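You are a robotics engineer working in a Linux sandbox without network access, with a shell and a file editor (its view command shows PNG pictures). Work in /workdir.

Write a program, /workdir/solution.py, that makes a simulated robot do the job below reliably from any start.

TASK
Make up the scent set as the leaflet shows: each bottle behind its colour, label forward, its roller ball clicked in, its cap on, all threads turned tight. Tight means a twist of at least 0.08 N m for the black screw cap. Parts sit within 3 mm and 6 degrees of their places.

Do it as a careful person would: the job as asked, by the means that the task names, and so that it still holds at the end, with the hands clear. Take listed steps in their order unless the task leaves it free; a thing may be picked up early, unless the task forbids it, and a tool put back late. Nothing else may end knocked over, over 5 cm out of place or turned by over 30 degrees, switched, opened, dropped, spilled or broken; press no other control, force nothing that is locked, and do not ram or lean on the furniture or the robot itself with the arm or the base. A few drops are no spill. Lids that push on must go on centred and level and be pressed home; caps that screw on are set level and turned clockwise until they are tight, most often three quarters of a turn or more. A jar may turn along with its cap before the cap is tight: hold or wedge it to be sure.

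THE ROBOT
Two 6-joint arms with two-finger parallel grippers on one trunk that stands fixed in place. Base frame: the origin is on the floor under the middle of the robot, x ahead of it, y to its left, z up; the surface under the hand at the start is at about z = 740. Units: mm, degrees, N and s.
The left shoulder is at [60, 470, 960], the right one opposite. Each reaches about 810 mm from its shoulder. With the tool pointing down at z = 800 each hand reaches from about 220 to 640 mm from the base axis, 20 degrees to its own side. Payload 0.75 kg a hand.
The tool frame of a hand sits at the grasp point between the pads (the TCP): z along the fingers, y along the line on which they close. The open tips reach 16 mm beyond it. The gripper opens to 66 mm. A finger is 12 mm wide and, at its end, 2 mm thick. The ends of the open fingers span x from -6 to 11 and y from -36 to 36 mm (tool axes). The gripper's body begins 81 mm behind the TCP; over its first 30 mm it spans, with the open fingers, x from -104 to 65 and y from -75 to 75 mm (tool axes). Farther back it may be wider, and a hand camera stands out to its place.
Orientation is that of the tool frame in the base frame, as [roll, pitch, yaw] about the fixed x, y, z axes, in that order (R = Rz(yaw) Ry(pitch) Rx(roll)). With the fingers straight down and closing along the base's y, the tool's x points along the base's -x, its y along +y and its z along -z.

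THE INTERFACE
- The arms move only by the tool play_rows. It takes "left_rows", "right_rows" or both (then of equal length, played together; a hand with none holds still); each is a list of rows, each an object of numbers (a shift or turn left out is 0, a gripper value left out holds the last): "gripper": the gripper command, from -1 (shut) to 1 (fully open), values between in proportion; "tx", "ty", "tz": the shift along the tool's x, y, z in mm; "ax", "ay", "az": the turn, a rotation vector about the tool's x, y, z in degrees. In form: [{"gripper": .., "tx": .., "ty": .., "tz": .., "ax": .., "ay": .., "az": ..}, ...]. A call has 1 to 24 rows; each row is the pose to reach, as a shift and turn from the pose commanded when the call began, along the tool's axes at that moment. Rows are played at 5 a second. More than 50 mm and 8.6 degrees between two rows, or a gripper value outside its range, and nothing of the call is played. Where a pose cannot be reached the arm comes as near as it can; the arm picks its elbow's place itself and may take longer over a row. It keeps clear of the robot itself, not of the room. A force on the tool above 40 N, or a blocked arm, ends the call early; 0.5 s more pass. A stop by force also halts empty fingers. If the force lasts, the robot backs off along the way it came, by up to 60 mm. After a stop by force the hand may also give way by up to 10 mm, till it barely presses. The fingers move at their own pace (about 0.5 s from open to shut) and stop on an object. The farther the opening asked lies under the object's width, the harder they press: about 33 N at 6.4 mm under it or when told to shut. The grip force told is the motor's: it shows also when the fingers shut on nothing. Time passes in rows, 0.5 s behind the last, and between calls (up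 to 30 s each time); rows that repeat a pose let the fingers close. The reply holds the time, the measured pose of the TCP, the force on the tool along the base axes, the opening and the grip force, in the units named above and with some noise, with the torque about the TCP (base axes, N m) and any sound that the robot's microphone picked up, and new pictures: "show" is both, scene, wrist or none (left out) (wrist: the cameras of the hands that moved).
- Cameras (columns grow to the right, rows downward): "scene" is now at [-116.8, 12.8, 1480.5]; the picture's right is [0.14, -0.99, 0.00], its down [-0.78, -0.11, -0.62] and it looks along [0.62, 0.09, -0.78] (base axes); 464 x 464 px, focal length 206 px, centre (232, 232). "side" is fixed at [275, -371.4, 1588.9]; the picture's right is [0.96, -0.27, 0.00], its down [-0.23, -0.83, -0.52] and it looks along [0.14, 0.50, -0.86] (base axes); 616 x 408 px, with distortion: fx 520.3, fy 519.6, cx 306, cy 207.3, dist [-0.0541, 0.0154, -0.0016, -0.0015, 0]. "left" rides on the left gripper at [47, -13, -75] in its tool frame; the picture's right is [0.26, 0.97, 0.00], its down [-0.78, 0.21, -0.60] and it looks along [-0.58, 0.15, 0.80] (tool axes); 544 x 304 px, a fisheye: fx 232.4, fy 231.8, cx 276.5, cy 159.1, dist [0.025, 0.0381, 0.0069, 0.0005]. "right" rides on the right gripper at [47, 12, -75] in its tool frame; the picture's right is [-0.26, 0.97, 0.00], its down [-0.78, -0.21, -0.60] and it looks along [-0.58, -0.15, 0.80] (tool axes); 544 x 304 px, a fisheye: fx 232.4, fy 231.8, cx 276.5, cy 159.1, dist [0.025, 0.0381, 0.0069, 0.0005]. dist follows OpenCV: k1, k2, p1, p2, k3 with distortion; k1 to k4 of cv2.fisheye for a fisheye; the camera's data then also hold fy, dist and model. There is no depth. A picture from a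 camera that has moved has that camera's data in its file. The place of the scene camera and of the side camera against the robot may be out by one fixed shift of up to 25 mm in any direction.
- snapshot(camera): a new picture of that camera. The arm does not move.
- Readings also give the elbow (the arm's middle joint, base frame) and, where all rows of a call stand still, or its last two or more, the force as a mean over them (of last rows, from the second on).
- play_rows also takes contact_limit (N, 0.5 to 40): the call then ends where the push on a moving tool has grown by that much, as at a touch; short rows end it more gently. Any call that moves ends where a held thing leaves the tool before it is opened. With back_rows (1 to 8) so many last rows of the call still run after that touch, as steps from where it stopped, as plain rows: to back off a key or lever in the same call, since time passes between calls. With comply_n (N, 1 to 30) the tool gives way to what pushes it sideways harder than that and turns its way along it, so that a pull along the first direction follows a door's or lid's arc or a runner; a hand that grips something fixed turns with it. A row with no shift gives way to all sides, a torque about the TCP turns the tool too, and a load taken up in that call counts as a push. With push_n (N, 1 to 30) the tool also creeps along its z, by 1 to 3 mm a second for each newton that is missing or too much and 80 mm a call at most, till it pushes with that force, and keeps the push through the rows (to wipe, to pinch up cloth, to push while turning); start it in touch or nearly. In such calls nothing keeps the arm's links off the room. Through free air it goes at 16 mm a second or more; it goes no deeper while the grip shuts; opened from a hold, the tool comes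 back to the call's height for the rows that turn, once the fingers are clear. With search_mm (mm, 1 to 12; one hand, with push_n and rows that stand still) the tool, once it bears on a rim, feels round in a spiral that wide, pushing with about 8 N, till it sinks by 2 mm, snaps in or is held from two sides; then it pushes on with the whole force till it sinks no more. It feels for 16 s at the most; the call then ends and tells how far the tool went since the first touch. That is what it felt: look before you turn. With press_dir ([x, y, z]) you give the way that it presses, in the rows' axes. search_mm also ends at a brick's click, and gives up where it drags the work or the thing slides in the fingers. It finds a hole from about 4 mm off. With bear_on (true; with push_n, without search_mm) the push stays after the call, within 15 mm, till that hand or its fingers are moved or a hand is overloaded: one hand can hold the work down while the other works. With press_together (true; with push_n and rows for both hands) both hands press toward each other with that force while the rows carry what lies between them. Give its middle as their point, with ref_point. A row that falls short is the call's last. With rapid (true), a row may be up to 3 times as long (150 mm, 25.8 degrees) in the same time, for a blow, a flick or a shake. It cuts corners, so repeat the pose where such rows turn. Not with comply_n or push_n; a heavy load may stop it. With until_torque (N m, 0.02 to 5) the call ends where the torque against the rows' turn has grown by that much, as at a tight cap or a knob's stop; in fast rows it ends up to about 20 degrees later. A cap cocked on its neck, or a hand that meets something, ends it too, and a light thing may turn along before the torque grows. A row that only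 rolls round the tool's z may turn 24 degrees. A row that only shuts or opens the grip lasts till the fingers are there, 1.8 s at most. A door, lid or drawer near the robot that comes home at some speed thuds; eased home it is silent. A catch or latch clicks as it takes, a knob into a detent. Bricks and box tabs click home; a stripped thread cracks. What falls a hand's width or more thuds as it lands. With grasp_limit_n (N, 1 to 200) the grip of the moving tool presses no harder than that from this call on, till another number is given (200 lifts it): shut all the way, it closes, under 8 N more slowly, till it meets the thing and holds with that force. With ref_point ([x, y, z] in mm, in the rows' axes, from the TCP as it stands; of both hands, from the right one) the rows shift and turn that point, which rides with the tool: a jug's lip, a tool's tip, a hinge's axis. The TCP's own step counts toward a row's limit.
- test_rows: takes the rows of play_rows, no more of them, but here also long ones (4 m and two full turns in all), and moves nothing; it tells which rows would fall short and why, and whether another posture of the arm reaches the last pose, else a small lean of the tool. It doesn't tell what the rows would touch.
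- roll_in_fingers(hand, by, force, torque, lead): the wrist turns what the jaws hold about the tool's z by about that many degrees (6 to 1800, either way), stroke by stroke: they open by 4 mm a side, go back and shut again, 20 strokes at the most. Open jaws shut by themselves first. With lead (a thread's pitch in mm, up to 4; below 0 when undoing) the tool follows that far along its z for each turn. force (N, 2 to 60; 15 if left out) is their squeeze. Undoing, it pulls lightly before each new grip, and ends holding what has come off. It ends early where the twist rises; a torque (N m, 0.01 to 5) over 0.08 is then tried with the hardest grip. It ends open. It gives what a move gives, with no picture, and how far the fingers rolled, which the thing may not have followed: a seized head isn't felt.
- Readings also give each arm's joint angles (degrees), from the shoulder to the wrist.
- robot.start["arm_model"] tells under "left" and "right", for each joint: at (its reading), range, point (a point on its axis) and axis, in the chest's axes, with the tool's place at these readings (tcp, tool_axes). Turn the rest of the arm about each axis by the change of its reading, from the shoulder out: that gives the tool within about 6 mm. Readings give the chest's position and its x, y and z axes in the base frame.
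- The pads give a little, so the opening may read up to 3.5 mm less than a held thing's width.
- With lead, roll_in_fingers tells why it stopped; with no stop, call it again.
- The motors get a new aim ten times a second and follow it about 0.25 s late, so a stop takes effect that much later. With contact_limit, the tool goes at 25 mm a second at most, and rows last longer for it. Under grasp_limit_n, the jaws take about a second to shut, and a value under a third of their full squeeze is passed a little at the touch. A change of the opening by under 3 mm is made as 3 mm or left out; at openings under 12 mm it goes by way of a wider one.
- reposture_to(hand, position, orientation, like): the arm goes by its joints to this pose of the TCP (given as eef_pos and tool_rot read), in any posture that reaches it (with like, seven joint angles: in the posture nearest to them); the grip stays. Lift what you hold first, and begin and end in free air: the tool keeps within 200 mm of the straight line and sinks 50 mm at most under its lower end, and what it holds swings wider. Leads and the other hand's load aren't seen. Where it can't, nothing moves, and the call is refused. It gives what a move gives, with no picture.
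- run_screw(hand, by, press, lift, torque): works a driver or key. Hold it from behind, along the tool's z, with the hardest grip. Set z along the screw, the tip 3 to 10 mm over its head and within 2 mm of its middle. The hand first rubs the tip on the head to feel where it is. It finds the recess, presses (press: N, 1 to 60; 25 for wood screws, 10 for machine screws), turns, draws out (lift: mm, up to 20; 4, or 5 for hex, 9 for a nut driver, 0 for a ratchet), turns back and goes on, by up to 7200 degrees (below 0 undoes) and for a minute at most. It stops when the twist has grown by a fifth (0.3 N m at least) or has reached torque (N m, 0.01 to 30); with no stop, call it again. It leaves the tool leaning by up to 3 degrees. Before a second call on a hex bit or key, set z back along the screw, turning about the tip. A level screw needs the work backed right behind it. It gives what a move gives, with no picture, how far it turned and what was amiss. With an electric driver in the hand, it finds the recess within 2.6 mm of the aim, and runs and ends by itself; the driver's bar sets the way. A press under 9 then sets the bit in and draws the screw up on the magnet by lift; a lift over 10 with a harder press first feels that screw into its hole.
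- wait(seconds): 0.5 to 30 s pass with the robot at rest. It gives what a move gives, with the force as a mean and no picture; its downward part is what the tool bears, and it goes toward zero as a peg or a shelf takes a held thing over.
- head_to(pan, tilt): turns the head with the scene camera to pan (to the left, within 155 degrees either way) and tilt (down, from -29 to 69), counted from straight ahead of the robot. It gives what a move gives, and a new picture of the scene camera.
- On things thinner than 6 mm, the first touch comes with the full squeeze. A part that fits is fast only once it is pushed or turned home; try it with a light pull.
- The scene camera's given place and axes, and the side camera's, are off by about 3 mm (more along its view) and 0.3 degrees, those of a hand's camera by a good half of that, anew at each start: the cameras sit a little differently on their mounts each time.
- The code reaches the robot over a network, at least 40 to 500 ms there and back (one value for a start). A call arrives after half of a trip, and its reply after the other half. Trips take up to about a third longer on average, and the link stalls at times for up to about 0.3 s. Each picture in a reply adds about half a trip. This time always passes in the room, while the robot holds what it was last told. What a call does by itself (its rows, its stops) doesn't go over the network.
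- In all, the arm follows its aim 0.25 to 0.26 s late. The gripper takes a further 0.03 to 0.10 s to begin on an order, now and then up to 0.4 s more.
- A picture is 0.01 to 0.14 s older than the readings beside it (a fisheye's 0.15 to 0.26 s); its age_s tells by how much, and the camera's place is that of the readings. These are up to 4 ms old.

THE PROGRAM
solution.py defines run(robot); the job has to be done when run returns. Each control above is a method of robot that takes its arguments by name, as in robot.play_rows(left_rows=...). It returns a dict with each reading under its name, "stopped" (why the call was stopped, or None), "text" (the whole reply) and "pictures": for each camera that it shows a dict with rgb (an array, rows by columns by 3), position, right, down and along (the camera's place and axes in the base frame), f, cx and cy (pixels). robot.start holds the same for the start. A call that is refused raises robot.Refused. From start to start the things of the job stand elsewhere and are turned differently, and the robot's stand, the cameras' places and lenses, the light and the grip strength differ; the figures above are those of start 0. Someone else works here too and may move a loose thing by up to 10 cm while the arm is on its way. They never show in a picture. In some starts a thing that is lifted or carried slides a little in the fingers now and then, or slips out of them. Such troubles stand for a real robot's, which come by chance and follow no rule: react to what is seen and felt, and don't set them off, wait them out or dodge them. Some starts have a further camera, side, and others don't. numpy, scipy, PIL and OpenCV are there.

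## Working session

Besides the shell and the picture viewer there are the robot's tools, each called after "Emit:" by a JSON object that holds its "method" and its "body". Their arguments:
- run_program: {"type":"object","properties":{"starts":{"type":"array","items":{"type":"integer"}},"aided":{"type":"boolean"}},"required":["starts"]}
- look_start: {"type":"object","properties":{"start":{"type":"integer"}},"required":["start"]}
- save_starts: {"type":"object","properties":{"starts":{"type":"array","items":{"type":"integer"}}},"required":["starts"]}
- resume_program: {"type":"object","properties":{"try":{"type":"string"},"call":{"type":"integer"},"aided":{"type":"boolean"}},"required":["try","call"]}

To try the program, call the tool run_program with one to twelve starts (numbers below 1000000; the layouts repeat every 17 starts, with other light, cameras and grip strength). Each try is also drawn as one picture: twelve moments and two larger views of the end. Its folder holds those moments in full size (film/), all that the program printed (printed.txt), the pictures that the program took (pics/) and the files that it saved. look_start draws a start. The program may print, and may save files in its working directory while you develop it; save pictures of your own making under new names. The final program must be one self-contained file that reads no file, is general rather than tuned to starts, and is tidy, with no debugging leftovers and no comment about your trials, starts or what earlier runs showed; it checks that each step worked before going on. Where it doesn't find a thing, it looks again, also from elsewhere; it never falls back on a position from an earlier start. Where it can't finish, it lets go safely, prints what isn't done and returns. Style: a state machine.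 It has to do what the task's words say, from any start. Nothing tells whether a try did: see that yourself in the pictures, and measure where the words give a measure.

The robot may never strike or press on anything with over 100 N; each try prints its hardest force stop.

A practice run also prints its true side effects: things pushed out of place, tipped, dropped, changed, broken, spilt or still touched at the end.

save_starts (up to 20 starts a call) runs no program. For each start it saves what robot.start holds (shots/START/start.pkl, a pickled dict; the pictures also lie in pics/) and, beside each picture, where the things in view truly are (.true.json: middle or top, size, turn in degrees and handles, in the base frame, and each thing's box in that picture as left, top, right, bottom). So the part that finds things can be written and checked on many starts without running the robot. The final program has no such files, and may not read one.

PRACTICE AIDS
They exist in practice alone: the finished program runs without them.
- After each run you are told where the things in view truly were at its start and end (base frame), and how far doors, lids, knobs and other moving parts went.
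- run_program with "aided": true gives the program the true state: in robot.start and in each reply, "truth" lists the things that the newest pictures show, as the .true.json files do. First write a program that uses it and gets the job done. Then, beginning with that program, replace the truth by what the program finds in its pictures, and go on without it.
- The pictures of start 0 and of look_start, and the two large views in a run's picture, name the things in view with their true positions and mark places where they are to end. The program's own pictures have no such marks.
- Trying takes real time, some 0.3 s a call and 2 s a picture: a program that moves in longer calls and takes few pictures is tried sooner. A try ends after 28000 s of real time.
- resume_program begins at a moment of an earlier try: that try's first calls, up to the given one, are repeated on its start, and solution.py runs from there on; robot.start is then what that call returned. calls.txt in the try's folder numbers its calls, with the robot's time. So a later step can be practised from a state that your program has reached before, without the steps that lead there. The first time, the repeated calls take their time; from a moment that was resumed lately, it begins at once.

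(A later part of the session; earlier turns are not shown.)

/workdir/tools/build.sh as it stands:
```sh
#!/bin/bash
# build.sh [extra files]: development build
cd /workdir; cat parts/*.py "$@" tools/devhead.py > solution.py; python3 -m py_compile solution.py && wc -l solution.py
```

```bash
cd /workdir && tools/build.sh exp/stop.py && wc -l parts/*.py && cat exp/stop.py && cat tools/devhead.py | head -120
```

```text
2190 solution.py
   108 parts/10_geometry.py
   267 parts/20_arm.py
   213 parts/30_vision.py
   198 parts/40_shapes.py
   133 parts/50_survey.py
   217 parts/55_parts.py
   273 parts/60_plan.py
   249 parts/65_hand.py
   475 parts/70_job.py
  2133 total
STOP_TIME = 1700


# ================================================================ development harness
import pickle, time, traceback, glob, io, builtins
np.set_printoptions(precision=2, suppress=True, linewidth=200)
OUT = open("out.txt", "w")
LOG, STATES, T0 = [], [], time.time()
def say(*a):
    builtins.print(f"[{len(LOG)}]", *[round(float(x), 2) if isinstance(x, (float, np.floating)) else x for x in a], file=OUT, flush=True)
print = say
cv2.setNumThreads(1)
def packed(d):
    if not d.get("pictures"): return {k: v for k, v in d.items() if k != "truth"}
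    opts = [cv2.IMWRITE_JPEG_QUALITY, 96, cv2.IMWRITE_JPEG_SAMPLING_FACTOR, cv2.IMWRITE_JPEG_SAMPLING_FACTOR_444]
    return {**d, "pictures": {c: {**p, "rgb": cv2.imencode(".jpg", np.ascontiguousarray(p["rgb"][..., ::-1]), opts)[1]} for c, p in d["pictures"].items()}}
class Recorder:
    def __init__(self, robot):
        self._robot, self.start, self.Refused = robot, robot.start, robot.Refused
        self.last = robot.start; self.time = robot.start["time"]
    def __getattr__(self, name):
        def call(**kw):
            try:
                d = getattr(self._robot, name)(**kw)
            except self.Refused as e:
                LOG.append((name, kw, {"refused": str(e)})); say("REFUSED", name, e); raise
            LOG.append((name, kw, packed(d))); self.last = d; self.time = d.get("time", self.time)
            if d.get("stopped"): say("STOPPED", name, d["stopped"][:150])
            if d.get("heard"): say("HEARD", d["heard"])
            return d
        return call
def _named():
    return {"robot": None, **{k.name: k for k in [*BOTTLES.values(), ROLLER, CAP]}, **{n: v for n, v in globals().items() if isinstance(v, type) and v.__module__ == Job.__module__}}
def freeze(job):
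    ids = {id(v): k for k, v in _named().items() if v is not None}; ids[id(job.robot)] = "robot"
    f = io.BytesIO(); p = pickle.Pickler(f); p.persistent_id = lambda o: ids.get(id(o)); p.dump(job); return f.getvalue()
def thaw(blob, robot):
    names = {**_named(), "robot": robot}
    u = pickle.Unpickler(io.BytesIO(blob)); u.persistent_load = names.get; return u.load()
def run(robot):
    rec = Recorder(robot)
    try:
        if globals().get("RESUME") and robot.start["time"] > 1:
            job = thaw(base64.b64decode(RESUME), rec); say("resumed in", job.state, robot.start["time"])
        else:
            job = Job(rec)
        if "experiment" in globals(): return experiment(job, rec)
        while job.state and job.state != globals().get("STOP_AT") and rec.time < globals().get("STOP_TIME", 1e9):
            STATES.append((len(LOG), job.state, freeze(job))); say("==", job.state, job.colour, "t=%.0f" % rec.time, "real %.0f cpu %.0f" % (time.time() - T0, time.process_time()))
            job.step()
    except Exception:
        traceback.print_exc(file=OUT); traceback.print_exc()
    finally:
        OUT.flush()
        try: STATES.append((len(LOG), job.state, freeze(job)))
        except Exception: pass
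        pickle.dump((robot.start, LOG), open("log.pkl", "wb")); pickle.dump(STATES, open("states.pkl", "wb"))
```

```bash
cd /workdir && cat parts/10_geometry.py parts/20_arm.py
```

```text
import copy
import itertools
import re
from collections import Counter, namedtuple
from dataclasses import dataclass

import cv2
import numpy as np
from scipy.linalg import block_diag
from scipy.spatial.transform import Rotation

# ---------------------------------------------------------------- geometry (mm and degrees)

X, Y, Z = np.eye(3)
RAD = np.pi / 180


def unit(v):
    v = np.asarray(v, float)
    return v / np.maximum(np.linalg.norm(v, axis=-1, keepdims=True), 1e-9)


def norm(v):
    return float(np.linalg.norm(v))


def wrap(angle):
    return (angle + 180) % 360 - 180


def rot(vector):
    """The rotation matrix of a rotation vector."""
    return cv2.Rodrigues(np.asarray(vector, float) * RAD)[0]


def turn_of(R):
    """The rotation vector of a rotation matrix."""
    return Rotation.from_matrix(R[:3, :3]).as_rotvec(degrees=True)


def angle_between(a, b):
    return float(np.degrees(np.arccos(np.clip(unit(a) @ unit(b), -1, 1))))


def heading_of(v):
    return float(np.degrees(np.arctan2(v[1], v[0])))


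def direction(heading):
    return np.array([np.cos(heading * RAD), np.sin(heading * RAD), 0])


def pose(p=(0, 0, 0), R=np.eye(3)):
    T = np.eye(4)
    T[:3, :3], T[:3, 3] = R[:3, :3], p
    return T


def inverse(T):
    return pose(-T[:3, :3].T @ T[:3, 3], T[:3, :3].T)


def apply(T, points):
    return np.asarray(points, float) @ T[:3, :3].T + T[:3, 3]


def shifted(T, shift):
    return pose(T[:3, 3] + shift, T)


def spun(T, angle):
    """T turned about its own z."""
    return T @ pose(R=rot(Z * angle))


def backed(T, distance):
    """T drawn back along its own z."""
    return T @ pose(-Z * distance)


def nudged(T, twist):
    """T shifted by twist[:3] and turned about its own origin by twist[3:], along the outer axes."""
    return pose(T[:3, 3] + twist[:3], rot(twist[3:]) @ T[:3, :3])


def twist_between(A, B):
    """The twist that nudges A into B."""
    return np.r_[B[:3, 3] - A[:3, 3], turn_of(B[:3, :3] @ A[:3, :3].T)]


def upright(p, yaw=0.0):
    return pose(p, rot(Z * yaw))


def tool_down(p, heading, lean=0.0):
    """A tool pose whose camera faces the heading; lean swings the fingers forward from straight down."""
    return pose(p, rot(Z * heading) @ rot(-Y * lean) @ np.diag([-1.0, 1, -1]))


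def ramp(value, low, high):
    """0 at low, 1 at high, in proportion between them."""
    return np.clip((value - low) / (high - low), 0, 1)


class Trouble(Exception):
    """A step did not work out."""


# ---------------------------------------------------------------- the arms

class Arm:
    """One arm. Its joints are springs with dry friction, so the command is led ahead of each joint's aim.

    Poses and joint angles are true ones: the readings plus the offsets that the Survey finds.
    """

    JOINTS = [0, 1, 3, 4, 5, 6]
    STIFFNESS = np.array([65, 240, 230, 15, 40, 10]) * RAD  # N m per degree
    FRICTION = np.array([0.12, 0.9, 0.28, 0.18, 0.25, 0.15])  # how far a sliding joint trails its command, in degrees
    SCATTER = np.array([0.08, 0.22, 0.3, 0.14, 0.2, 0.18])  # of where it comes to rest
    LIMITS = np.array([[-100, 120], [-60, 67], [33, 165], [-120, 120], [20, 120], [-170, 170]])
    FULL_OPENING = 66.0

    def __init__(self, robot, side):
        self.robot, self.side = robot, side
        self.sign = 1 if side == "left" else -1
        start = robot.start
        model = start["arm_model"][side]
        chest = pose(start["chest position"], np.array(start["chest axes"]).T)
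        self._zero = np.array(model["at"])[self.JOINTS]
        self._points = apply(chest, np.array(model["point"])[self.JOINTS])
        self._axes = unit(np.array(model["axis"])[self.JOINTS] @ chest[:3, :3].T)
        self._tool = chest @ pose(model["tcp"], Rotation.from_matrix(np.array(model["tool_axes"]).T).as_matrix())
        self.shoulder = self._points[1]
        self.clockwise = np.eye(6)[5] * np.sign(self._axes[5] @ self._tool[:3, 2])  # a degree of roll, seen from the wrist
        self._points[5], self._axes[5] = self._tool[:3, 3], self._tool[:3, 2] * self.clockwise[5]
        self.offsets, self.sounds = np.zeros(6), ""
        self.read(start)
        self.mount = inverse(self._read_pose) @ camera_pose(start["pictures"][side])
        self.eye = self.mount.copy()
        self.balance = white_balance(start["pictures"][side])
        self.command, self.in_step = self.reading.copy(), True  # in step: the robot's own command is known to be this one
        self.sag, self.friction = np.zeros(6), self.FRICTION.copy()  # a joint rests at its command - sag -+ friction
        self._doubt = np.array([np.diag([1.0, (0.25 * friction) ** 2]) for friction in self.FRICTION])
        self.opening = self.FULL_OPENING

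    # kinematics

    def chain(self, q):
        """The tool pose at these joint angles, with each joint's point and axis."""
        R, p = np.eye(3), np.zeros(3)
        points, axes = np.empty((6, 3)), np.empty((6, 3))
        for i, (point, axis) in enumerate(zip(self._points, self._axes)):
            points[i], axes[i] = R @ point + p, R @ axis
            R = R @ rot(axis * (q[i] - self._zero[i]))
            p = points[i] - R @ point
        return pose(p, R) @ self._tool, points, axes

    def forward(self, q):
        return self.chain(q)[0]

    def jacobian(self, q, at=None):
        """The twist of the tool, about the TCP or the point given, for one degree of each joint."""
        T, points, axes = self.chain(q)
        return np.r_[np.cross(axes, (T[:3, 3] if at is None else at) - points).T * RAD, axes.T]

    def refine(self, T, q):
        """The joint angles near q that give the pose T, or None."""
        q = np.array(q, float)
        for _ in range(25):
            now, points, axes = self.chain(q)
            error = twist_between(now, T)
            if norm(error) < 0.01:
                return q
            J = np.r_[np.cross(axes, now[:3, 3] - points).T * RAD, axes.T]
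            step = np.linalg.solve(J.T @ J + 1e-3 * np.eye(6), J.T @ error)
            q += step * min(1, 20 / max(np.abs(step).max(), 1e-9))
        return None

    def solve(self, T):
        """The elbow-up joint angles for T, well inside the joints' ranges, or None."""
        wrist = T[:3, 3] - T[:3, 2] * norm(self._tool[:3, 3] - self._points[4]) - self.shoulder
        upper, fore = norm(self._points[2] - self._points[1]), norm(self._points[4] - self._points[2])
        span = norm(wrist)
        if not 120 < span < upper + fore - 8:
            return None
        crook = np.degrees(np.arccos(300 / upper))
        bend = np.degrees(np.arccos((span ** 2 - upper ** 2 - fore ** 2) / (2 * upper * fore)))
        rise = np.degrees(np.arccos((span ** 2 + upper ** 2 - fore ** 2) / (2 * span * upper)))
        q = np.array([-self.sign * heading_of(wrist), angle_between(wrist, Z) - rise - crook, bend + crook, 0, 0, 0])
        _, _, axes = self.chain(q)
        along, across = -self.sign * axes[3], axes[4]
        q[3] = self.sign * np.degrees(np.arctan2(-T[:3, 2] @ across, T[:3, 2] @ np.cross(across, along)))
        q[4] = angle_between(along, T[:3, 2])
        now, _, axes = self.chain(q)
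        q[5] = wrap(turn_of(T[:3, :3] @ now[:3, :3].T) @ axes[5])
        return self.within_range(self.refine(T, q))

    def within_range(self, q, slack=0.0):
        """These joint angles, or None if one of them is out of its range by more than the slack."""
        fits = q is not None and np.all((q > self.LIMITS[:, 0] - slack) & (q < self.LIMITS[:, 1] + slack))
        return q if fits else None

    # readings

    def read(self, reply):
        key = self.side + "_"
        turn = Rotation.from_euler("xyz", reply[key + "tool_rot"], degrees=True).as_matrix()
        self._read_pose = pose(reply[key + "eef_pos"], turn)
        self.reading = self.joints_for(self._read_pose, np.array(reply[key + "joint angles"])[self.JOINTS])
        self.width = reply[key + "width"]
        self.push = reply[key + "wrist_force"][2]  # how hard the tool presses down
        self.twist = float(-turn[:, 2] @ reply[key + "wrist_torque"])  # how hard it turns clockwise
        self.sounds += str(reply.get("heard") or "")

    def joints_for(self, read_pose, near):
        q = self.refine(read_pose, near)
        return np.array(near, float) if q is None else q

    @property
    def q(self):
        return self.reading + self.offsets

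    @property
    def T(self):
        return self.forward(self.q)

    @property
    def p(self):
        return self.T[:3, 3]

    def bias_for(self, force, at, torque=(0, 0, 0)):
        """How far the command has to lead the joints for the tool to exert this force at a point, and this torque."""
        return self.jacobian(self.q, at).T @ np.r_[np.asarray(force) / RAD / 1000, torque] / self.STIFFNESS

    # motion

    def play(self, commands, opening=None, **options):
        """Sends joint commands as rows. Tells whether all were played, which only a stop that was asked for may prevent."""
        if opening is not None:
            self.opening = float(np.clip(opening, 0, self.FULL_OPENING))
        for first in range(0, len(commands), 24):
            part = commands[first:first + 24]
            back = inverse(self.forward(self.command))
            rows = []
            for command in part:
                step = back @ self.forward(command)
                values = np.r_[step[:3, 3], turn_of(step)].round(4).tolist()
                rows.append(dict(zip(("tx", "ty", "tz", "ax", "ay", "az"), values)))
                if opening is not None:
                    rows[-1]["gripper"] = 2 * self.opening / self.FULL_OPENING - 1
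            reply = self.robot.play_rows(**{self.side + "_rows": rows}, **options)
            self.read(reply)
            self.command = np.array(part[-1])
            if reply["stopped"] or "out of reach" in reply["text"]:
                self._start_afresh(in_step=bool(reply["stopped"]))
                if "until_torque" in options and not re.search("force on the tool|left the tool|None", str(reply["stopped"])):
                    return False
                raise Trouble(f"the {self.side} arm fell short: {reply['stopped'] or 'out of reach'}")
        return True

    def _start_afresh(self, in_step):
        self.command, self.in_step, self.sag = self.reading.copy(), in_step, np.clip(self.sag, -0.6, 0.6) * self.in_step

    def get_in_step(self):
        """Commands the present pose outright, since rows are only steps from the last command. For free air."""
        T, like = self.forward(self.reading), np.insert(self.reading, 2, 0).tolist()
        angles = Rotation.from_matrix(T[:3, :3]).as_euler("xyz", degrees=True).tolist()
        reply = self.robot.reposture_to(hand=self.side, position=T[:3, 3].tolist(), orientation=angles, like=like)
        self._start_afresh(in_step=True)
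        self.read(reply)

    def follow(self, path, opening=None, bias=0.0, learn=True):
        """Takes the joints along a path of joint angles, leading each by its friction and by a bias."""
        start = at = self.q
        way, commands = np.zeros(6), []
        for q in np.array(path):
            moving = np.abs(q - at) > 0.02
            way, at = np.where(moving, np.sign(q - at), way), np.where(moving, q, at)
            commands.append(at - self.offsets + self.sag + way * self.friction + bias)
        commands = self._in_short_rows(commands)
        self.play(commands + commands[-1:], opening)
        if learn:
            self._learn_friction(way, norm(self.q - start))

    def shift_command(self, change, pace=8.0, **options):
        """Changes the joints' commands by so many degrees a row, whatever strain they are under. Tells whether it got there."""
        count = int(np.abs(change).max() / pace) + 1
        commands = list(np.linspace(self.command, self.command + change, count + 1)[1:])
        return self.play(commands + commands[-1:], **options)

    def _in_short_rows(self, commands):
        rows, last = [], self.command
        for command in commands:
            step = twist_between(self.forward(last), self.forward(command))
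            count = int(max(norm(step[:3]) / 47, norm(step[3:]) / 8.2, abs(command[5] - last[5]) / 8.2)) + 1
            rows += [last + (command - last) * (i + 1) / count for i in range(count)]
            last = command
        return rows

    def _learn_friction(self, way, travelled):
        """A Kalman step on each joint's sag and friction, which change with the posture."""
        for joint, doubt in enumerate(self._doubt):
            doubt += np.diag([1.0, 0.2 * self.FRICTION[joint]]) ** 2 * (0.015 * travelled + 0.15 * self.SCATTER[joint]) ** 2
            row = np.array([1.0, way[joint]])
            noise = self.SCATTER[joint] + (way[joint] == 0) * 3 * self.FRICTION[joint]
            gain = doubt @ row / (row @ doubt @ row + noise ** 2)
            surprise = self.command[joint] - self.reading[joint] - self.sag[joint] - way[joint] * self.friction[joint]
            self.in_step &= bool(abs(surprise + self.sag[joint]) < 2.0 + (way[joint] == 0) * self.FRICTION[joint])
            self.sag[joint] += gain[0] * surprise
            self.friction[joint] += gain[1] * surprise
            doubt -= np.outer(gain, row @ doubt)

    def line(self, goal, step=40.0, start=None):
        """The joint path of a straight move."""
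        q = self.q if start is None else start
        T = self.forward(q)
        twist = twist_between(T, goal)
        count = int(max(norm(twist[:3]) / step, norm(twist[3:]) / 7.5)) + 1
        path = []
        for i in range(count):
            q = self.within_range(self.refine(nudged(T, twist * (i + 1) / count), q), slack=9)
            if q is None:
                raise Trouble(f"the {self.side} arm cannot make a straight move")
            path.append(q)
        return path

    def sweep(self, start, end, step=42.0):
        """The joint path from one posture to another that sags nowhere below its lower end."""
        fine = np.linspace(start, end, 61)
        poses = [self.forward(q) for q in fine]
        path, last, floor = [], poses[0], min(poses[0][2, 3], poses[-1][2, 3])
        for q, T, after in zip(fine[1:], poses[1:], poses[2:] + [None]):
            ahead = None if after is None else twist_between(last, after)
            if ahead is None or norm(ahead[:3]) > step or norm(ahead[3:]) > 7.8:
                raised = self.refine(shifted(T, Z * (floor - T[2, 3])), q) if T[2, 3] < floor - 1 else None
                path.append(q if raised is None else raised)
                last = T
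        return path

    def settle(self, goal, point, within, height, tries=8):
        """Brings a point of the tool to where the goal pose puts it, moving as few joints as will do.

        A joint sticks and then jumps, so a small change is made with a run-up, and as often as it takes to come out right.
        """
        scale = np.array([within, within, height, 1.8, 1.8, 1.5])
        weight = np.array([4, 4, 1, 1, 1, 1])
        aim = apply(goal, point)
        for attempt in range(tries + 1):
            q, now = self.q, apply(self.T, point)
            error = np.r_[aim - now, twist_between(self.T, goal)[3:]] / scale
            if max(norm(error[:2]), abs(error[2]), norm(error[3:5]), abs(error[5])) < 1:
                return True
            J = self.jacobian(q, now) / scale[:, None]
            for joints in ([4], [0], [0, 4], [0, 1, 4], [0, 1, 2, 4], [0, 1, 2, 3, 4, 5]):
                change = np.zeros(6)
                change[joints] = np.linalg.lstsq(J[:, joints] * weight[:, None], error * weight, rcond=None)[0]
                left = error - J @ change
                if norm(left[:2]) < 0.5 and np.abs(left).max() < 0.8:
                    break
            change *= np.abs(change) > 0.4 * self.SCATTER
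            run_up = np.where(np.abs(change) < 1.5 * self.SCATTER, np.sign(change) * 2 * self.SCATTER, 0)
            if attempt < tries:
                self.follow([q - run_up] * 2 + [q + change] if run_up.any() else [q + change])
        return False

    def dipped(self, q, depth):
        """The posture that lies this much lower by the shoulder alone, which leaves the other joints undisturbed."""
        return q - np.eye(6)[1] * depth / self.jacobian(q)[2, 1]

    def rest(self, opening=None):
        """Takes the strain out of the joints where they stand, and moves the fingers."""
        self.follow([self.q], opening, learn=False)
```

```bash
cd /workdir && cat parts/65_hand.py
```

```text
# ---------------------------------------------------------------- handling

def likeliest_opening(misses):
    """How far off its believed place an opening is most likely to be met, given the offsets at which it was missed."""
    x, y = np.meshgrid(*[np.arange(-5, 5.1, 0.25)] * 2)
    belief = (1 + (x * x + y * y) / 4) ** -3
    for miss in misses:
        belief *= 1 - 0.9 * np.exp(-(np.hypot(x - miss[0], y - miss[1]) / 0.9) ** 4)
    best = np.argmax(cv2.GaussianBlur(belief, (0, 0), 3))
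    return np.array([x.flat[best], y.flat[best], 0])


class Hand:
    """An arm with its camera and with the part that it holds."""

    def __init__(self, arm, planner):
        self.arm, self.planner, self.bench = arm, planner, planner.bench
        self.held, self.in_hand = None, None  # the part, and its pose in the tool's axes
        self.misses = []  # where the held part has met the rim of its place
        self.parked = False

    def look(self):
        return View(self.arm.robot.snapshot(camera=self.arm.side)["pictures"][self.arm.side], self.arm)

    def go(self, path, opening=None, learn=True):
        """Follows a joint path."""
        self.parked = False
        self.arm.follow(path, opening, learn=learn)
        if self.held and not self.holds():
            raise Trouble(f"the {self.held.kind.name} is no longer between the fingers")

    def move(self, goal, step=40.0, opening=None):
        self.go(self.arm.line(goal, step), opening)

    def travel(self, goal, opening=None):
        """Goes to a pose, over whatever stands in between."""
        if not self.arm.in_step:
            self.back_away()
            self.arm.get_in_step()
        body = hand_points(max(self.arm.width, opening or 0))
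        if self.held:
            body = np.vstack([body] + self.held.kind.shape.corners(self.in_hand))
        up, across, down = self.planner.route(self.arm, goal, body, 25.0 if self.held else 42.0)
        if up:
            self.go(up)
        self.go(across, opening)
        if down:
            self.move(goal)

    def park(self):
        if not self.parked:
            self.travel(parking(self.arm))
            self.parked = True

    def view_of(self, point, distance, heading, lean=0.0):
        """A view of a point from about this far beyond the fingers; None if the arm cannot get there."""
        goal = self.planner.viewpoint(self.arm, point, np.array([-0.15 * distance, 0, distance]), heading, lean)
        if goal is None:
            return None
        self.travel(goal, None if self.held else Arm.FULL_OPENING)
        return self.look()

    def heading_to(self, point):
        return heading_of(point - self.arm.shoulder)

    # holding

    @property
    def load(self):
        """The pose of the held part."""
        return self.arm.T @ self.in_hand

    @property
    def lean(self):
        return angle_between(self.arm.T[:3, 2], -Z)

    def holds(self):
        return self.arm.width > 7

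    def close_on(self, tool, width, clearance, height=2.5):
        """Comes down along the tool's axis, centring the fingers before they pass the thing's top, and shuts them."""
        arm = self.arm
        self.move(backed(tool, clearance), step=15)
        arm.settle(backed(tool, clearance), PINCH, within=2.0, height=5.0)
        self.move(tool, step=9)
        arm.settle(tool, PINCH, within=1.2, height=height, tries=12)
        arm.rest(0)
        if not width - 6 < arm.width < width + 2.5:
            raise Trouble(f"the fingers closed to {arm.width:.0f} mm on a thing of {width:.0f} mm")

    def take(self, part, grip):
        """Grips a part that has just been seen."""
        kind = part.kind
        self.close_on(part.T @ grip, 2 * kind.radius, kind.height - kind.pinches[0] + 10, 1.5 if kind is ROLLER else 2.5)
        in_hand = inverse(self.arm.T) @ part.T
        self.held, self.in_hand, self.misses = part, shifted(in_hand, -Y * apply(in_hand, apply(grip, PINCH))[1]), []

    def see_held(self, view):
        """Measures how the part sits between the fingers, where it may have slid or swivelled."""
        shape, sights = self.held.kind.shape.outlined_by("any"), [(view.in_hand(), view.free)]
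        T, score = shape.fit(self.in_hand, sights, [1.5, 0.4, 0.7, 1, 2, 1.5], (4, 2, 2), PINCH)
        down, kept = -self.arm.T[2, :3], score
        changes = [(3, 0), (6, 0)] * (self.held.kind is not ROLLER) + [(0, -10), (0, 10)] * bool(self.misses)
        for slide, swivel in changes if score < 0.75 else ():
            guess = nudged(pose(PINCH), np.r_[slide * down, Y * swivel]) @ pose(-PINCH) @ self.in_hand
            other, agreement = shape.fit(guess, sights, [1.0, 0.4, 0.7 + slide / 3, 1, 2 + abs(swivel) / 2, 1.5], (8, 4, 2, 2), PINCH)
            if agreement > max(score, kept + 0.2, 0.75):
                T, score = other, agreement
        print("  held", round(kept, 2), round(score, 2), twist_between(self.in_hand, T))
        self.in_hand = T

    def release(self):
        """Opens the fingers a little and backs away. A held part keeps the pose in which it was left."""
        arm = self.arm
        if self.held:
            self.held.T, self.held = self.load, None
        if arm.opening == 0:
            arm.rest()
            arm.rest(arm.width + 2 * FINGER_GAP + 2)
        self.back_away()

    def back_away(self):
        arm = self.arm
        for goal in (backed(arm.T, HOVER), shifted(arm.T, Z * 35)):
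            if arm.within_range(arm.refine(goal, arm.q), slack=8) is not None:
                return self.move(goal, step=15)

    # putting in place

    def tool_for(self, target):
        """The tool pose that puts the held part at the target; a round part keeps the turn about its axis that it has."""
        if self.held.kind.round:
            target = pose(target[:3, 3], rot(np.cross(self.load[:3, 2], target[:3, 2]) / RAD) @ self.load[:3, :3])
        return target @ inverse(self.in_hand)

    def height_over(self, target):
        return self.load[2, 3] - target[2, 3]

    def sink(self, depth, rows=4):
        """Goes down by the shoulder alone, so that a part which meets a rim stays where it is."""
        self.go(list(np.linspace(self.arm.q, self.arm.dipped(self.arm.q, depth), rows + 1)[1:]), learn=False)

    def dip(self, target, depth, within):
        """Centres the held part a little over the target, and sinks it to a depth under it. Returns the height reached."""
        arm = self.arm

        def above():
            return arm.forward(arm.dipped(arm.line(self.tool_for(target))[-1], -5))

        self.move(above(), step=6)
        self.see_held(self.look())
        arm.settle(above(), self.in_hand[:3, 3], within, height=2.0)
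        self.sink(self.height_over(target) + depth)
        return self.height_over(target)

    def put_in(self, rim):
        """Dips the held part until it passes the rim of its place. Tells whether it did.

        The camera is unsure only of the part's distance. Each touch on the rim gives its height, and so that distance.
        """
        kind = self.held.kind
        for _ in range(4):
            height = self.dip(shifted(rim, likeliest_opening(self.misses)), kind.drop + 3, 0.8 if kind.round else 1.0)
            print("  dipped", self.load[:3, 3] - rim[:3, 3], self.arm.push, round(self.lean))
            if height < -kind.drop / 2:
                return True
            ray = unit(self.in_hand[:3, 3] - self.arm.eye[:3, 3])
            self.in_hand = shifted(self.in_hand, ray * np.clip(height, -3, 3) / -(self.arm.T[2, :3] @ ray))
            self.misses.append(self.load[:3, 3] - rim[:3, 3])
        return False

    def put_over(self, rim):
        """Lowers the held cap over the roller ball, which guides it onto the neck once it is let go. Tells whether it got there."""
        over_ball = shifted(self.tool_for(rim), Z * 20)
        self.move(over_ball, step=10)
        self.see_held(self.look())
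        self.arm.settle(shifted(self.tool_for(rim), Z * 20), self.in_hand[:3, 3], within=1.2, height=3.0)
        self.go(self.arm.line(shifted(self.tool_for(rim), Z * 3), 4), learn=False)
        print("  lowered", self.load[:3, 3] - rim[:3, 3], self.arm.push, round(self.lean))
        return self.height_over(rim) < 7.5

    def press(self):
        """Presses the held part straight down, harder by steps, until it snaps home or the force is all that is allowed."""
        arm, foot = self.arm, self.load[:3, 3]
        self.sink(3, rows=1)
        for more in (6, 6, 5, 4, 3, 3, 2):
            print("  press", self.load[:3, 3] - foot, arm.push, arm.sounds)
            if "snap" in arm.sounds or arm.push > 33 or norm(self.load[:3, 3] - foot) > 6:
                break
            arm.shift_command(arm.bias_for(-Z * more, foot))

    def screw(self):
        """Turns the held cap clockwise under a light push, for one stroke of the wrist. Tells whether it came tight."""
        arm = self.arm

        def room():
            return STROKE / 2 - arm.clockwise @ arm.q

        self.sink(3, rows=1)
        while room() > 15 and not arm.shift_command(arm.clockwise * room(), until_torque=0.1):
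            twists = [0.0]
            while room() > -10 and (len(twists) < 5 or max(twists[-3:]) > 0.65 * TIGHT):
                arm.shift_command(arm.clockwise * 3)
                twists.append(arm.twist)
                print("  twist", room(), twists[-1], arm.width)
                if np.mean(sorted(twists)[-2:]) > TIGHT:
                    return True
        return False

    def wind_back(self):
        self.arm.shift_command(-self.arm.clockwise * (STROKE / 2 + self.arm.clockwise @ self.arm.q), pace=23.0)

    def drag(self, grip, path):
        """Slides the block, which the fingers hold by a wall, along places (x, y, yaw)."""
        arm, poses = self.arm, self.bench.survey.poses
        metric, effort, index = np.array([1, 1, 60 * RAD]), 4.0, 0  # a turn counts as the way that the block's weight goes
        tilt = turn_of(poses["block"][:3, :3] @ rot(-Z * heading_of(poses["block"][:3, 0])))
        held = inverse(arm.T) @ poses["block"]

        def place():
            block = arm.T @ held
            return np.r_[block[:2, 3], path[index][2] + wrap(heading_of(block[:3, 0]) - path[index][2])]

        try:
            for _ in range(3 * len(path)):
                now = place()
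                while index < len(path) - 1 and norm((path[index] - now) * metric) < 18:
                    index += 1
                step = (path[index] - now) * metric
                if norm(step) < 12 or effort > 20 or arm.width < 15:
                    break
                way, block, site = unit(step), arm.T @ held, apply(inverse(held), PINCH)
                goal = now + way * min(norm(step), 25) / metric
                goal = pose([*goal[:2], 0], rot(tilt * (1 - index / len(path))) @ rot(Z * goal[2]))
                pinch = np.r_[apply(goal, site)[:2], max(apply(block, site)[2] - 1.5, TABLE_Z + BLOCK_HEIGHT + site[2] + 0.5)]
                pull = effort * way * min(1, norm(step) / 20)
                path_of_arm = arm.line(shifted(goal @ grip, pinch - apply(goal @ grip, PINCH)), 8)
                arm.follow(path_of_arm, bias=arm.bias_for([*pull[:2], 0], block[:3, 3], Z * pull[2] * 0.06), learn=False)
                gone = (place() - now) * metric @ way
                effort = max(0.0, effort + np.clip((min(norm(step), 25) - gone) / 8, -3, 2))
                view = self.look()
                seen, score = BLOCK.fit(arm.T @ held, [(view, view.free)], [2, 2, 2, 4, 4, 3], (10, 5, 2, 2), apply(arm.T, PINCH))
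                print("  drag", index, len(path), place(), block[2, 3], gone, effort, score, turn_of(arm.T @ inverse(seen @ grip)))
                if score > 0.6:
                    held = inverse(arm.T) @ seen
        finally:
            poses["block"] = arm.T @ held
```

```bash
cd /workdir && cat parts/70_job.py
```

```text
# ---------------------------------------------------------------- the job

class Job:
    """The state machine. Each state is a method that returns the name of the next one."""

    def __init__(self, robot):
        self.robot = robot
        self.arms = [Arm(robot, "left"), Arm(robot, "right")]
        self.survey = Survey(self.arms)
        self.bench = Bench(self.survey)
        self.planner = Planner(self.bench, self.arms)
        self.hands = [Hand(arm, self.planner) for arm in self.arms]
        self.hand = self.hands[0]
        self.colour, self.kind, self.part, self.move = None, None, None, None  # the step of the leaflet that is in hand
        self.block_known, self.stock_taken = False, False
        self.hints = {}  # for each kind, where a part was lost or only glimpsed
        self.visits, self.given_up = Counter(), set()
        self.state = "orient"

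    def run(self):
        while self.state:
            self.step()

    def step(self):
        self.visits[self.state] += 1
        self.visits[self.state, self.colour, self.kind] += 1
        try:
            self.state = getattr(self, self.state)()
        except (Trouble, self.robot.Refused) as trouble:
            print(f"Trouble in {self.state}: {trouble}")
            self.state = "recover" if self.visits["recover"] < 40 else None

    def tried(self, state):
        """How often a state has been entered for the step that is in hand."""
        return self.visits[state, self.colour, self.kind]

    def use(self, arm):
        """Gives the room to one arm."""
        other = self.hands[1 - self.arms.index(arm)]
        self.hand = other
        other.park()
        self.hand = self.hands[self.arms.index(arm)]
        return self.hand

    def nearest_first(self, point):
        return sorted(self.arms, key=lambda arm: norm(arm.shoulder - point))

    def choose(self):
        """Goes by the leaflet: the block, then all bottles, all roller balls and all caps."""
        if self.visits["choose"] > 250 or self.visits["recover"] > 30:
            return "finish"
        if not self.block_known:
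            return "locate_block" if self.visits["locate_block"] < 8 else "finish"
        if not self.stock_taken:
            return "take_stock"
        if not self.planner.block_is_handy() and self.visits["slide_block"] < 8:
            return self.clear_the_way() or "slide_block"
        for level, colour in itertools.product(range(3), COLOURS):
            stack = self.bench.stacks[colour]
            if colour in self.given_up or len(stack) > level and stack[level].fast:
                continue
            self.colour, self.kind = colour, (BOTTLES[colour], ROLLER, CAP)[level]
            if self.tried("recover") > 7:
                self.given_up.add(colour)
                continue
            if len(stack) > level:
                self.part = stack[level]
                return "click_roller" if self.kind is ROLLER else "screw_cap"
            parts = [part for part in self.bench.loose if part.kind is self.kind]
            if not parts:
                return "find"
            self.part = min(parts, key=lambda part: part.middle[0] + 2 * part.tilt + 300 * part.snags)
            return "fetch" if self.part.sure else "examine"
        return "finish"

    def clear_the_way(self):
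        """The state that finds or stands up a round part, which could roll away when the sliding block rocks the board."""
        self.colour = None
        for self.kind in (ROLLER, CAP):
            if self.bench.missing(self.kind) and not self.tried("find"):
                return "find"
            for self.part in self.bench.loose:
                if self.part.kind is self.kind and self.part.tilt > 45 and not self.part.snags and self.tried("fetch") < 12:
                    return "fetch" if self.part.sure else "examine"
        return None

    # getting to know the table

    def orient(self):
        """Clears the scene camera's view and finds the board."""
        for hand in self.hands:
            arm = hand.arm
            self.survey.see_fingers(View(self.robot.start["pictures"][arm.side], arm))
            hand.go(arm.sweep(arm.q, arm.solve(parking(arm))))
            hand.parked = True
        view = self.scene()
        board, score = best_match(view, BOARD_PATTERN, TABLE_Z + BOARD_HEIGHT, (480, 70), 200, range(-30, 31, 2), 6)
        print("board", score)
        self.survey.place("board", board, [15, 15, 0.3, 0.1, 0.1, 2])
        self.survey.place("block", shifted(board, Z * BLOCK_HEIGHT), np.ones(6))
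        return "locate_block"

    def scene(self):
        return View(self.robot.snapshot(camera="scene")["pictures"]["scene"])

    def areas(self):
        """Points from over which the whole of the table within reach can be seen."""
        on_board = [apply(self.bench.board, [0, y, 15]) for y in (0, 220, -220)]
        return on_board + [np.array([280, y, TABLE_Z + 15]) for y in (-30, 220, -250)]

    def locate_block(self):
        """Looks for the block with the scene camera, and where that fails with the hands' cameras."""
        for hand in self.hands:
            hand.park()
        for area in [None] + self.areas():
            if area is None:
                view, around, radius = self.scene(), (400, 30), 280
            else:
                hand = self.use(self.nearest_first(area)[0])
                view, around, radius = hand.view_of(area, 200, hand.heading_to(area), 10), area, 160
            if view is None:
                continue
            block, score = best_match(view, BLOCK_PATTERN, TABLE_Z + BLOCK_HEIGHT + 8, around, radius, range(0, 360, 5), 4)
            print("locate", area, score, block[:3, 3], heading_of(block[:3, 0]))
            if score > 0.12:
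                block[2, 3] = self.bench.ground(block[:3, 3], bare=True)[0] + BLOCK_HEIGHT
                if self.block_found_at(block):
                    return "choose"
        raise Trouble("the block is not to be seen")

    def block_found_at(self, rough):
        """Measures the block, and with it the arms, from three sides with each hand. Tells whether the views agree."""
        self.survey.place("block", rough, [20, 20, 5, 3, 3, 6])
        agreed = 0
        for arm in sorted(self.nearest_first(rough[:3, 3]), key=lambda arm: self.hands[self.arms.index(arm)].parked):
            hand, locked = self.use(arm), False
            for heading, distance in ((0, 150), (70, 100), (-70, 100)):
                block = self.bench.block
                view = hand.view_of(block[:3, 3], distance, hand.heading_to(block[:3, 3]) + heading * arm.sign)
                if view is None:
                    continue
                seen_at, yaws = block, heading_of(block[:3, 0]) + np.arange(-14, 15, 2)
                if not locked:
                    seen_at, score = best_match(view, BLOCK_PATTERN, block[2, 3], block[:3, 3], 70, yaws, 2.5)
                    print("match", score, twist_between(block, seen_at))
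                hiding = [corners for part in self.bench.loose for corners in part.corners]
                hiding += [apply(seen_at @ inverse(block), corners) for part in self.bench.placed for corners in part.corners]
                if self.survey.update(view, "block", hiding, None if locked else seen_at):
                    agreed, locked = agreed + 1, True
                    if not self.stock_taken:
                        self.survey.update(view, "board", BLOCK.corners(self.bench.block))
                print("block", agreed, arm.offsets, self.bench.block[:3, 3])
            if not agreed:
                break
        self.block_known = agreed >= 2
        return self.block_known

    def take_stock(self):
        """Finds the parts at each end of the board."""
        for arm in sorted(self.arms, key=lambda arm: arm is not self.hand.arm):
            hand = self.use(arm)
            middle = apply(self.bench.board, [0, 220 * arm.sign, 15 + 10 * arm.sign])
            views = [view for view in (hand.view_of(middle, 150, heading * arm.sign, 15) for heading in (-80, 0, 80)) if view]
            for view in views:
                self.survey.update(view, "board", BLOCK.corners(self.bench.block))
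            for kind in BOTTLES.values() if arm.side == "left" else (CAP, ROLLER):
                self.take_note(kind, views)
        self.stock_taken = True
        return "choose"

    def take_note(self, kind, views):
        """Adds the missing parts of a kind that two of these views show. Tells whether there were any."""
        missing, found = self.bench.missing(kind), []
        for part in self.bench.search(kind, views)[:missing] if missing and views else ():
            if sum(view.sample(view.free, np.vstack(part.corners)).mean() > 0.5 for view in views) > 1:
                self.bench.add(part)
                found.append(part)
            else:
                self.hints[kind] = part.middle
        for part in found:
            for view, free in self.bench.sights(part, views):
                part.read_marks(view, free)
            print("found", kind.name, part.middle, round(part.tilt), part.votes)
        return bool(found)

    def slide_block(self):
        """Draws the heavy block along the table to where both hands can work on it."""
        path = self.planner.block_path()
        chosen = self.planner.block_grip(path)
        if chosen is None:
            raise Trouble("no grip on the block is within reach")
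        arm, grip, thickness, path = chosen
        hand = self.use(arm)
        hand.travel(backed(self.bench.block @ grip, HOVER + 10), thickness + 2 * FINGER_GAP)
        self.see_block(hand.look())
        self.block_known = False
        hand.close_on(self.bench.block @ grip, thickness, 20)
        try:
            hand.drag(grip, path)
        except Trouble as trouble:
            print(f"The block was not drawn all the way: {trouble}")
        hand.release()
        self.survey.doubt("board", [2, 2, 0, 0, 0, 0.4])
        self.block_found_at(self.bench.block)
        return "choose"

    # looking closely

    def hidden_by_load(self, view):
        return self.hand.held.kind.shape.corners(view.tool @ self.hand.in_hand) if self.hand.held else []

    def see_block(self, view):
        """Corrects the block's pose by a close view, from the posture in which the hand is about to act."""
        hiding = [corners for part in self.bench.parts for corners in part.corners] + self.hidden_by_load(view)
        block, score = BLOCK.fit(self.bench.block, [(view, view.free_of(hiding))], [3, 3, 0.7, 0, 0, 1.5])
        print("  block", round(score, 2), twist_between(self.bench.block, block))
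        if score < 0.45:
            self.block_known = False
            raise Trouble("the block is not where it was")
        self.survey.poses["block"] = block

    def see_part(self, part, view):
        """Corrects the pose of a part that stands or lies by a close view. Tells whether it is there."""
        sights = self.bench.sights(part, [view], self.hidden_by_load(view))
        T, score = None, 0.0
        either_way = [part.T, part.skewed(180)] if part.kind is ROLLER and part.tilt > 45 else [part.T]
        for shift in (0, X, -X, Y, -Y) if sights else ():
            guesses = [Part(part.kind, shifted(guess, 7.5 * shift)) for guess in either_way]
            fits = [self.bench.fit_resting(guess, sights, 5.0, (12, 6, 3, 2)) for guess in guesses]
            T, score = max((T, score), *fits, key=lambda fit: fit[1])
            if score > 0.75:
                break
        print("  see", part.kind.name, round(score, 2), twist_between(part.T, T) if score else None)
        if score < 0.55:
            return False
        part.T = T
        part.read_marks(*sights[0])
        return True

    def see_stack(self, view, least=0.45):
        """Corrects the poses of the block and of the topmost part in the pocket by a close view.

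        Returns how high that part sits above its place, or None if it is not there.
        """
        self.see_block(view)
        if not self.bench.stacks[self.colour]:
            return None
        part = self.bench.stacks[self.colour][-1]
        kind, place = part.kind, self.bench.place_for(part.kind, self.colour)
        part.T = shifted(place, Z * np.clip(part.T[2, 3] - place[2, 3], 0, kind.depth) * (not part.fast))
        sights = self.bench.sights(part, [view], self.hidden_by_load(view))
        guesses = [part.T] + [shifted(place, Z * kind.depth * share) for share in (0, 0.5, 1) if not part.fast]
        spread = [1.2, 1.2, 0, 0, 0, 0] if part.fast else [0.6, 0.6, 3, 0, 0, 0]
        fits = [kind.shape.fit(T, sights, spread, (6, 3, 2), sunk=kind.hidden) for T in guesses if sights]
        T, score = max(fits, key=lambda fit: fit[1], default=(place, 0.0))
        print("  stack", kind.name, round(score, 2), twist_between(place, T)[:3])
        if score < least:
            return None
        part.T = T
        return T[2, 3] - place[2, 3]

    # fetching

    def lose(self, part):
        """Forgets where a part was, but for a hint where to look for it."""
        print(f"The {part.kind.name} is not where it was.")
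        self.hints[part.kind] = part.middle
        self.bench.forget(part)
        return "find"

    def find(self):
        """Looks for a missing part, first around where it was last, then all over the table."""
        if self.colour and self.kind in self.hints and self.found_in_place():
            return "choose"
        near = self.hints.get(self.kind, apply(self.bench.board, Y * (-220 if self.kind.round else 220)))
        areas, swing = sorted(self.areas(), key=lambda area: norm(area - near)), 25 * self.tried("find") % 75
        for _ in range(len(areas) + 3):
            if not areas and self.kind not in self.hints:
                break
            area = self.hints.pop(self.kind) if self.kind in self.hints else areas.pop(0)
            area = np.r_[area[:2], self.bench.ground(area)[0] + 15]
            hand = self.use(self.nearest_first(area)[0])
            views = [hand.view_of(area, 150, hand.heading_to(area) + heading + swing, 15) for heading in (-100, -25, 50)]
            if self.take_note(self.kind, [view for view in views if view]):
                return "choose"
        if any(part.kind is self.kind for part in self.bench.loose):
            return "choose"
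        raise Trouble(f"no {self.kind.name} is to be seen")

    def found_in_place(self):
        """Tells whether a part that was lost over its place has gone into it, and if so takes note of it."""
        part = Part(self.kind, self.bench.place_for(self.kind, self.colour))
        if norm((part.middle - self.hints[self.kind])[:2]) > 15:
            return False
        self.bench.add(part, self.colour)
        for heading in (-60, 60):
            view = self.hand.view_of(apply(part.T, Z * self.kind.height), 60, self.hand.heading_to(part.middle) + heading, 10)
            height = self.see_stack(view, least=0.65) if view else None
            if height is not None and (self.kind.round or height < 3.5):
                part.fast = not self.kind.round
                return True
        self.bench.forget(part)
        return False

    def examine(self):
        """Looks at the faces that have not been seen, to find a bottle's label or a cap's opening."""
        part = self.part
        hand = self.use(self.nearest_first(part.middle)[0])
        for _ in range(4):
            outward = hand.heading_to(part.middle)
            faces = [(vote - abs(wrap(heading_of(-normal) - outward)) / 1800, heading_of(-normal))
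                     for vote, (_, normal) in zip(part.votes, part.marks()) if normal[2] > -0.5]
            view = hand.view_of(part.middle, 70, max(faces)[1], 15)
            if view and not self.see_part(part, view):
                return self.lose(part)
            print("examine", part.votes)
            if part.sure:
                return "fetch"
        raise Trouble(f"it is not clear which way the {part.kind.name} faces")

    def fetch(self):
        """Picks up the part in a grip that suits its next move."""
        part, place = self.part, self.bench.place_for(self.kind, self.colour) if self.colour else None
        self.move = move = self.planner.plan(part, place, self.bench.stacks.get(self.colour, ()))
        if move is None:
            raise Trouble(f"the {part.kind.name} is out of reach")
        hand, expected = self.use(move.arm), part.T
        hand.travel(backed(part.skewed(move.skew) @ move.grip, HOVER), 2 * (part.kind.radius + move.gap))
        if not self.see_part(part, hand.look()):
            return self.lose(part)
        change = twist_between(expected, part.T)
        if norm(change[:3]) > 14 or norm(change[3:]) > 15 or not part.sure:
            return "choose"
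        part.T = part.skewed(move.skew)
        hand.take(part, move.grip)
        print("took", part.kind.name, hand.arm.side, hand.arm.width, hand.in_hand[:3, 3], inverse(move.grip)[:3, 3])
        self.bench.forget(part)
        hand.move(shifted(hand.arm.T, Z * 28), step=8)
        return self.delivery()

    def delivery(self):
        """The state that brings the held part to the target of its move."""
        final = self.colour and norm((self.move.target - self.bench.place_for(self.kind, self.colour))[:3, 3]) < 20
        return "insert" if final else "set_down"

    def carry(self, height):
        """Brings the part to this height over its target, and sees how it sits in the fingers. Returns the view."""
        hand, tool = self.hand, self.move.target @ self.move.grip
        hides_target = hand.held.kind.round and 0 < tool[2, 0] < 0.5
        hand.travel(backed(tool, height) if hides_target else shifted(tool, Z * height))
        view = hand.look()
        hand.see_held(view)
        return view

    def set_down(self):
        """Puts the part on a free spot, from where it can be taken in a better grip."""
        hand, part = self.hand, self.hand.held
        self.carry(25)
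        hand.dip(self.move.target, 3, within=2.0)
        hand.release()
        part.T = pose(np.r_[part.T[:2, 3], self.move.target[2, 3]], self.move.target)
        self.bench.add(part)
        return "choose"

    # assembling

    def insert(self):
        """Puts the held part into its pocket, into the bottle's neck or over it."""
        hand, kind, stack = self.hand, self.kind, self.bench.stacks[self.colour]
        self.see_stack(self.carry(kind.overhead))
        rim = shifted(self.bench.place_for(kind, self.colour), Z * kind.depth)
        if stack:
            rim[:2, 3] = stack[-1].T[:2, 3]
        hand.arm.sounds = ""
        if not (hand.put_over(rim) if kind is CAP else hand.put_in(rim)):
            raise Trouble(f"the {kind.name} does not go into its place")
        self.part.T = hand.load
        self.bench.add(self.part, self.colour)
        if not kind.round:
            return "seat_bottle"
        if kind is CAP or hand.lean > 15:
            hand.release()
        return "click_roller" if kind is ROLLER else "screw_cap"

    def seat_bottle(self):
        """Lowers the bottle to the bottom of its pocket and checks how it stands."""
        hand, part = self.hand, self.part
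        target = self.bench.place_for(self.kind, self.colour)
        hand.go(hand.arm.line(hand.tool_for(target), 4), learn=False)
        hand.sink(hand.height_over(target) + 3, rows=1)
        hand.release()
        part.T = target
        height = self.see_stack(hand.look())
        part.fast = height is not None and height < 3.5
        return "choose" if part.fast else self.lose(part)

    def take_in_place(self):
        """Grips the roller ball or cap that sits on its bottle from straight above. Tells whether it is there."""
        part, arms = self.part, sorted(self.arms, key=lambda arm: arm is not self.hand.arm)
        roll = -STROKE / 2 if part.kind is CAP else 90 * (self.tried("click_roller") % 2) - 45
        move = self.planner.upright_move(part, self.bench.stacks[self.colour], arms, roll)
        if move is None:
            raise Trouble(f"no hand can stand upright over the {self.colour} bottle")
        hand = self.use(move.arm)
        hand.travel(backed(part.T @ move.grip, HOVER), 2 * (part.kind.radius + FINGER_GAP))
        turn = part.T[:3, :3] @ move.grip[:3, :3]
        if self.see_stack(hand.look()) is None:
            return False
        hand.take(part, pose(apply(move.grip, AXIAL_PINCH), part.T[:3, :3].T @ turn) @ pose(-AXIAL_PINCH))
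        print("  took", hand.arm.width, hand.in_hand[:3, 3], hand.arm.q)
        return True

    def click_roller(self):
        """Presses the roller ball home. It has to be heard to snap, or to bear the full push twice and then sit low."""
        part = self.part
        if not self.hand.held and not self.take_in_place():
            return self.lose(part)
        hand = self.hand
        hand.press()
        snapped = "snap" in hand.arm.sounds
        hand.release()
        height = self.see_stack(hand.look())
        if height is None:
            return self.lose(part)
        part.fast = height < 4 if snapped else height < 2 and self.tried("click_roller") > 2
        if not part.fast:
            raise Trouble("the roller ball has not clicked in")
        return "choose"

    def screw_cap(self):
        """Gives the cap one stroke. It is done when the twist has risen and it sits down on the bottle's shoulder."""
        part = self.part
        if not self.take_in_place():
            return self.lose(part)
        hand = self.hand
        tight = hand.screw()
        hand.release()
        if not tight and self.tried("screw_cap") < 9:
            hand.wind_back()
            return "screw_cap"
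        height = self.see_stack(hand.look())
        part.fast = tight and height is not None and height < 4
        if not part.fast:
            raise Trouble("the cap is not screwed home")
        return "choose"

    # ending

    def recover(self):
        """Gets the hand clear. A part that is still loose in the fingers is tried again, or else put aside."""
        hand, part = self.hand, self.hand.held
        if self.part:
            self.part.snags += 1
        if part and part not in self.bench.placed and hand.holds():
            hand.move(shifted(hand.arm.T, Z * 30), step=10)
            if self.block_known and 0 < self.tried("insert") % 3:
                return self.delivery()
            self.move = self.planner.move_aside(hand.arm, part, hand.in_hand) or self.move
            return self.delivery()
        hand.release()
        if part and part not in self.bench.placed:
            return self.lose(part)
        return "choose"

    def finish(self):
        for hand in self.hands:
            hand.park()
        for colour, stack in self.bench.stacks.items():
            done = sum(part.fast for part in stack)
            if done < 3:
                print(f"Not done for the {colour} bottle: {', '.join(STEPS[done:])}.")


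def run(robot):
    Job(robot).run()
```

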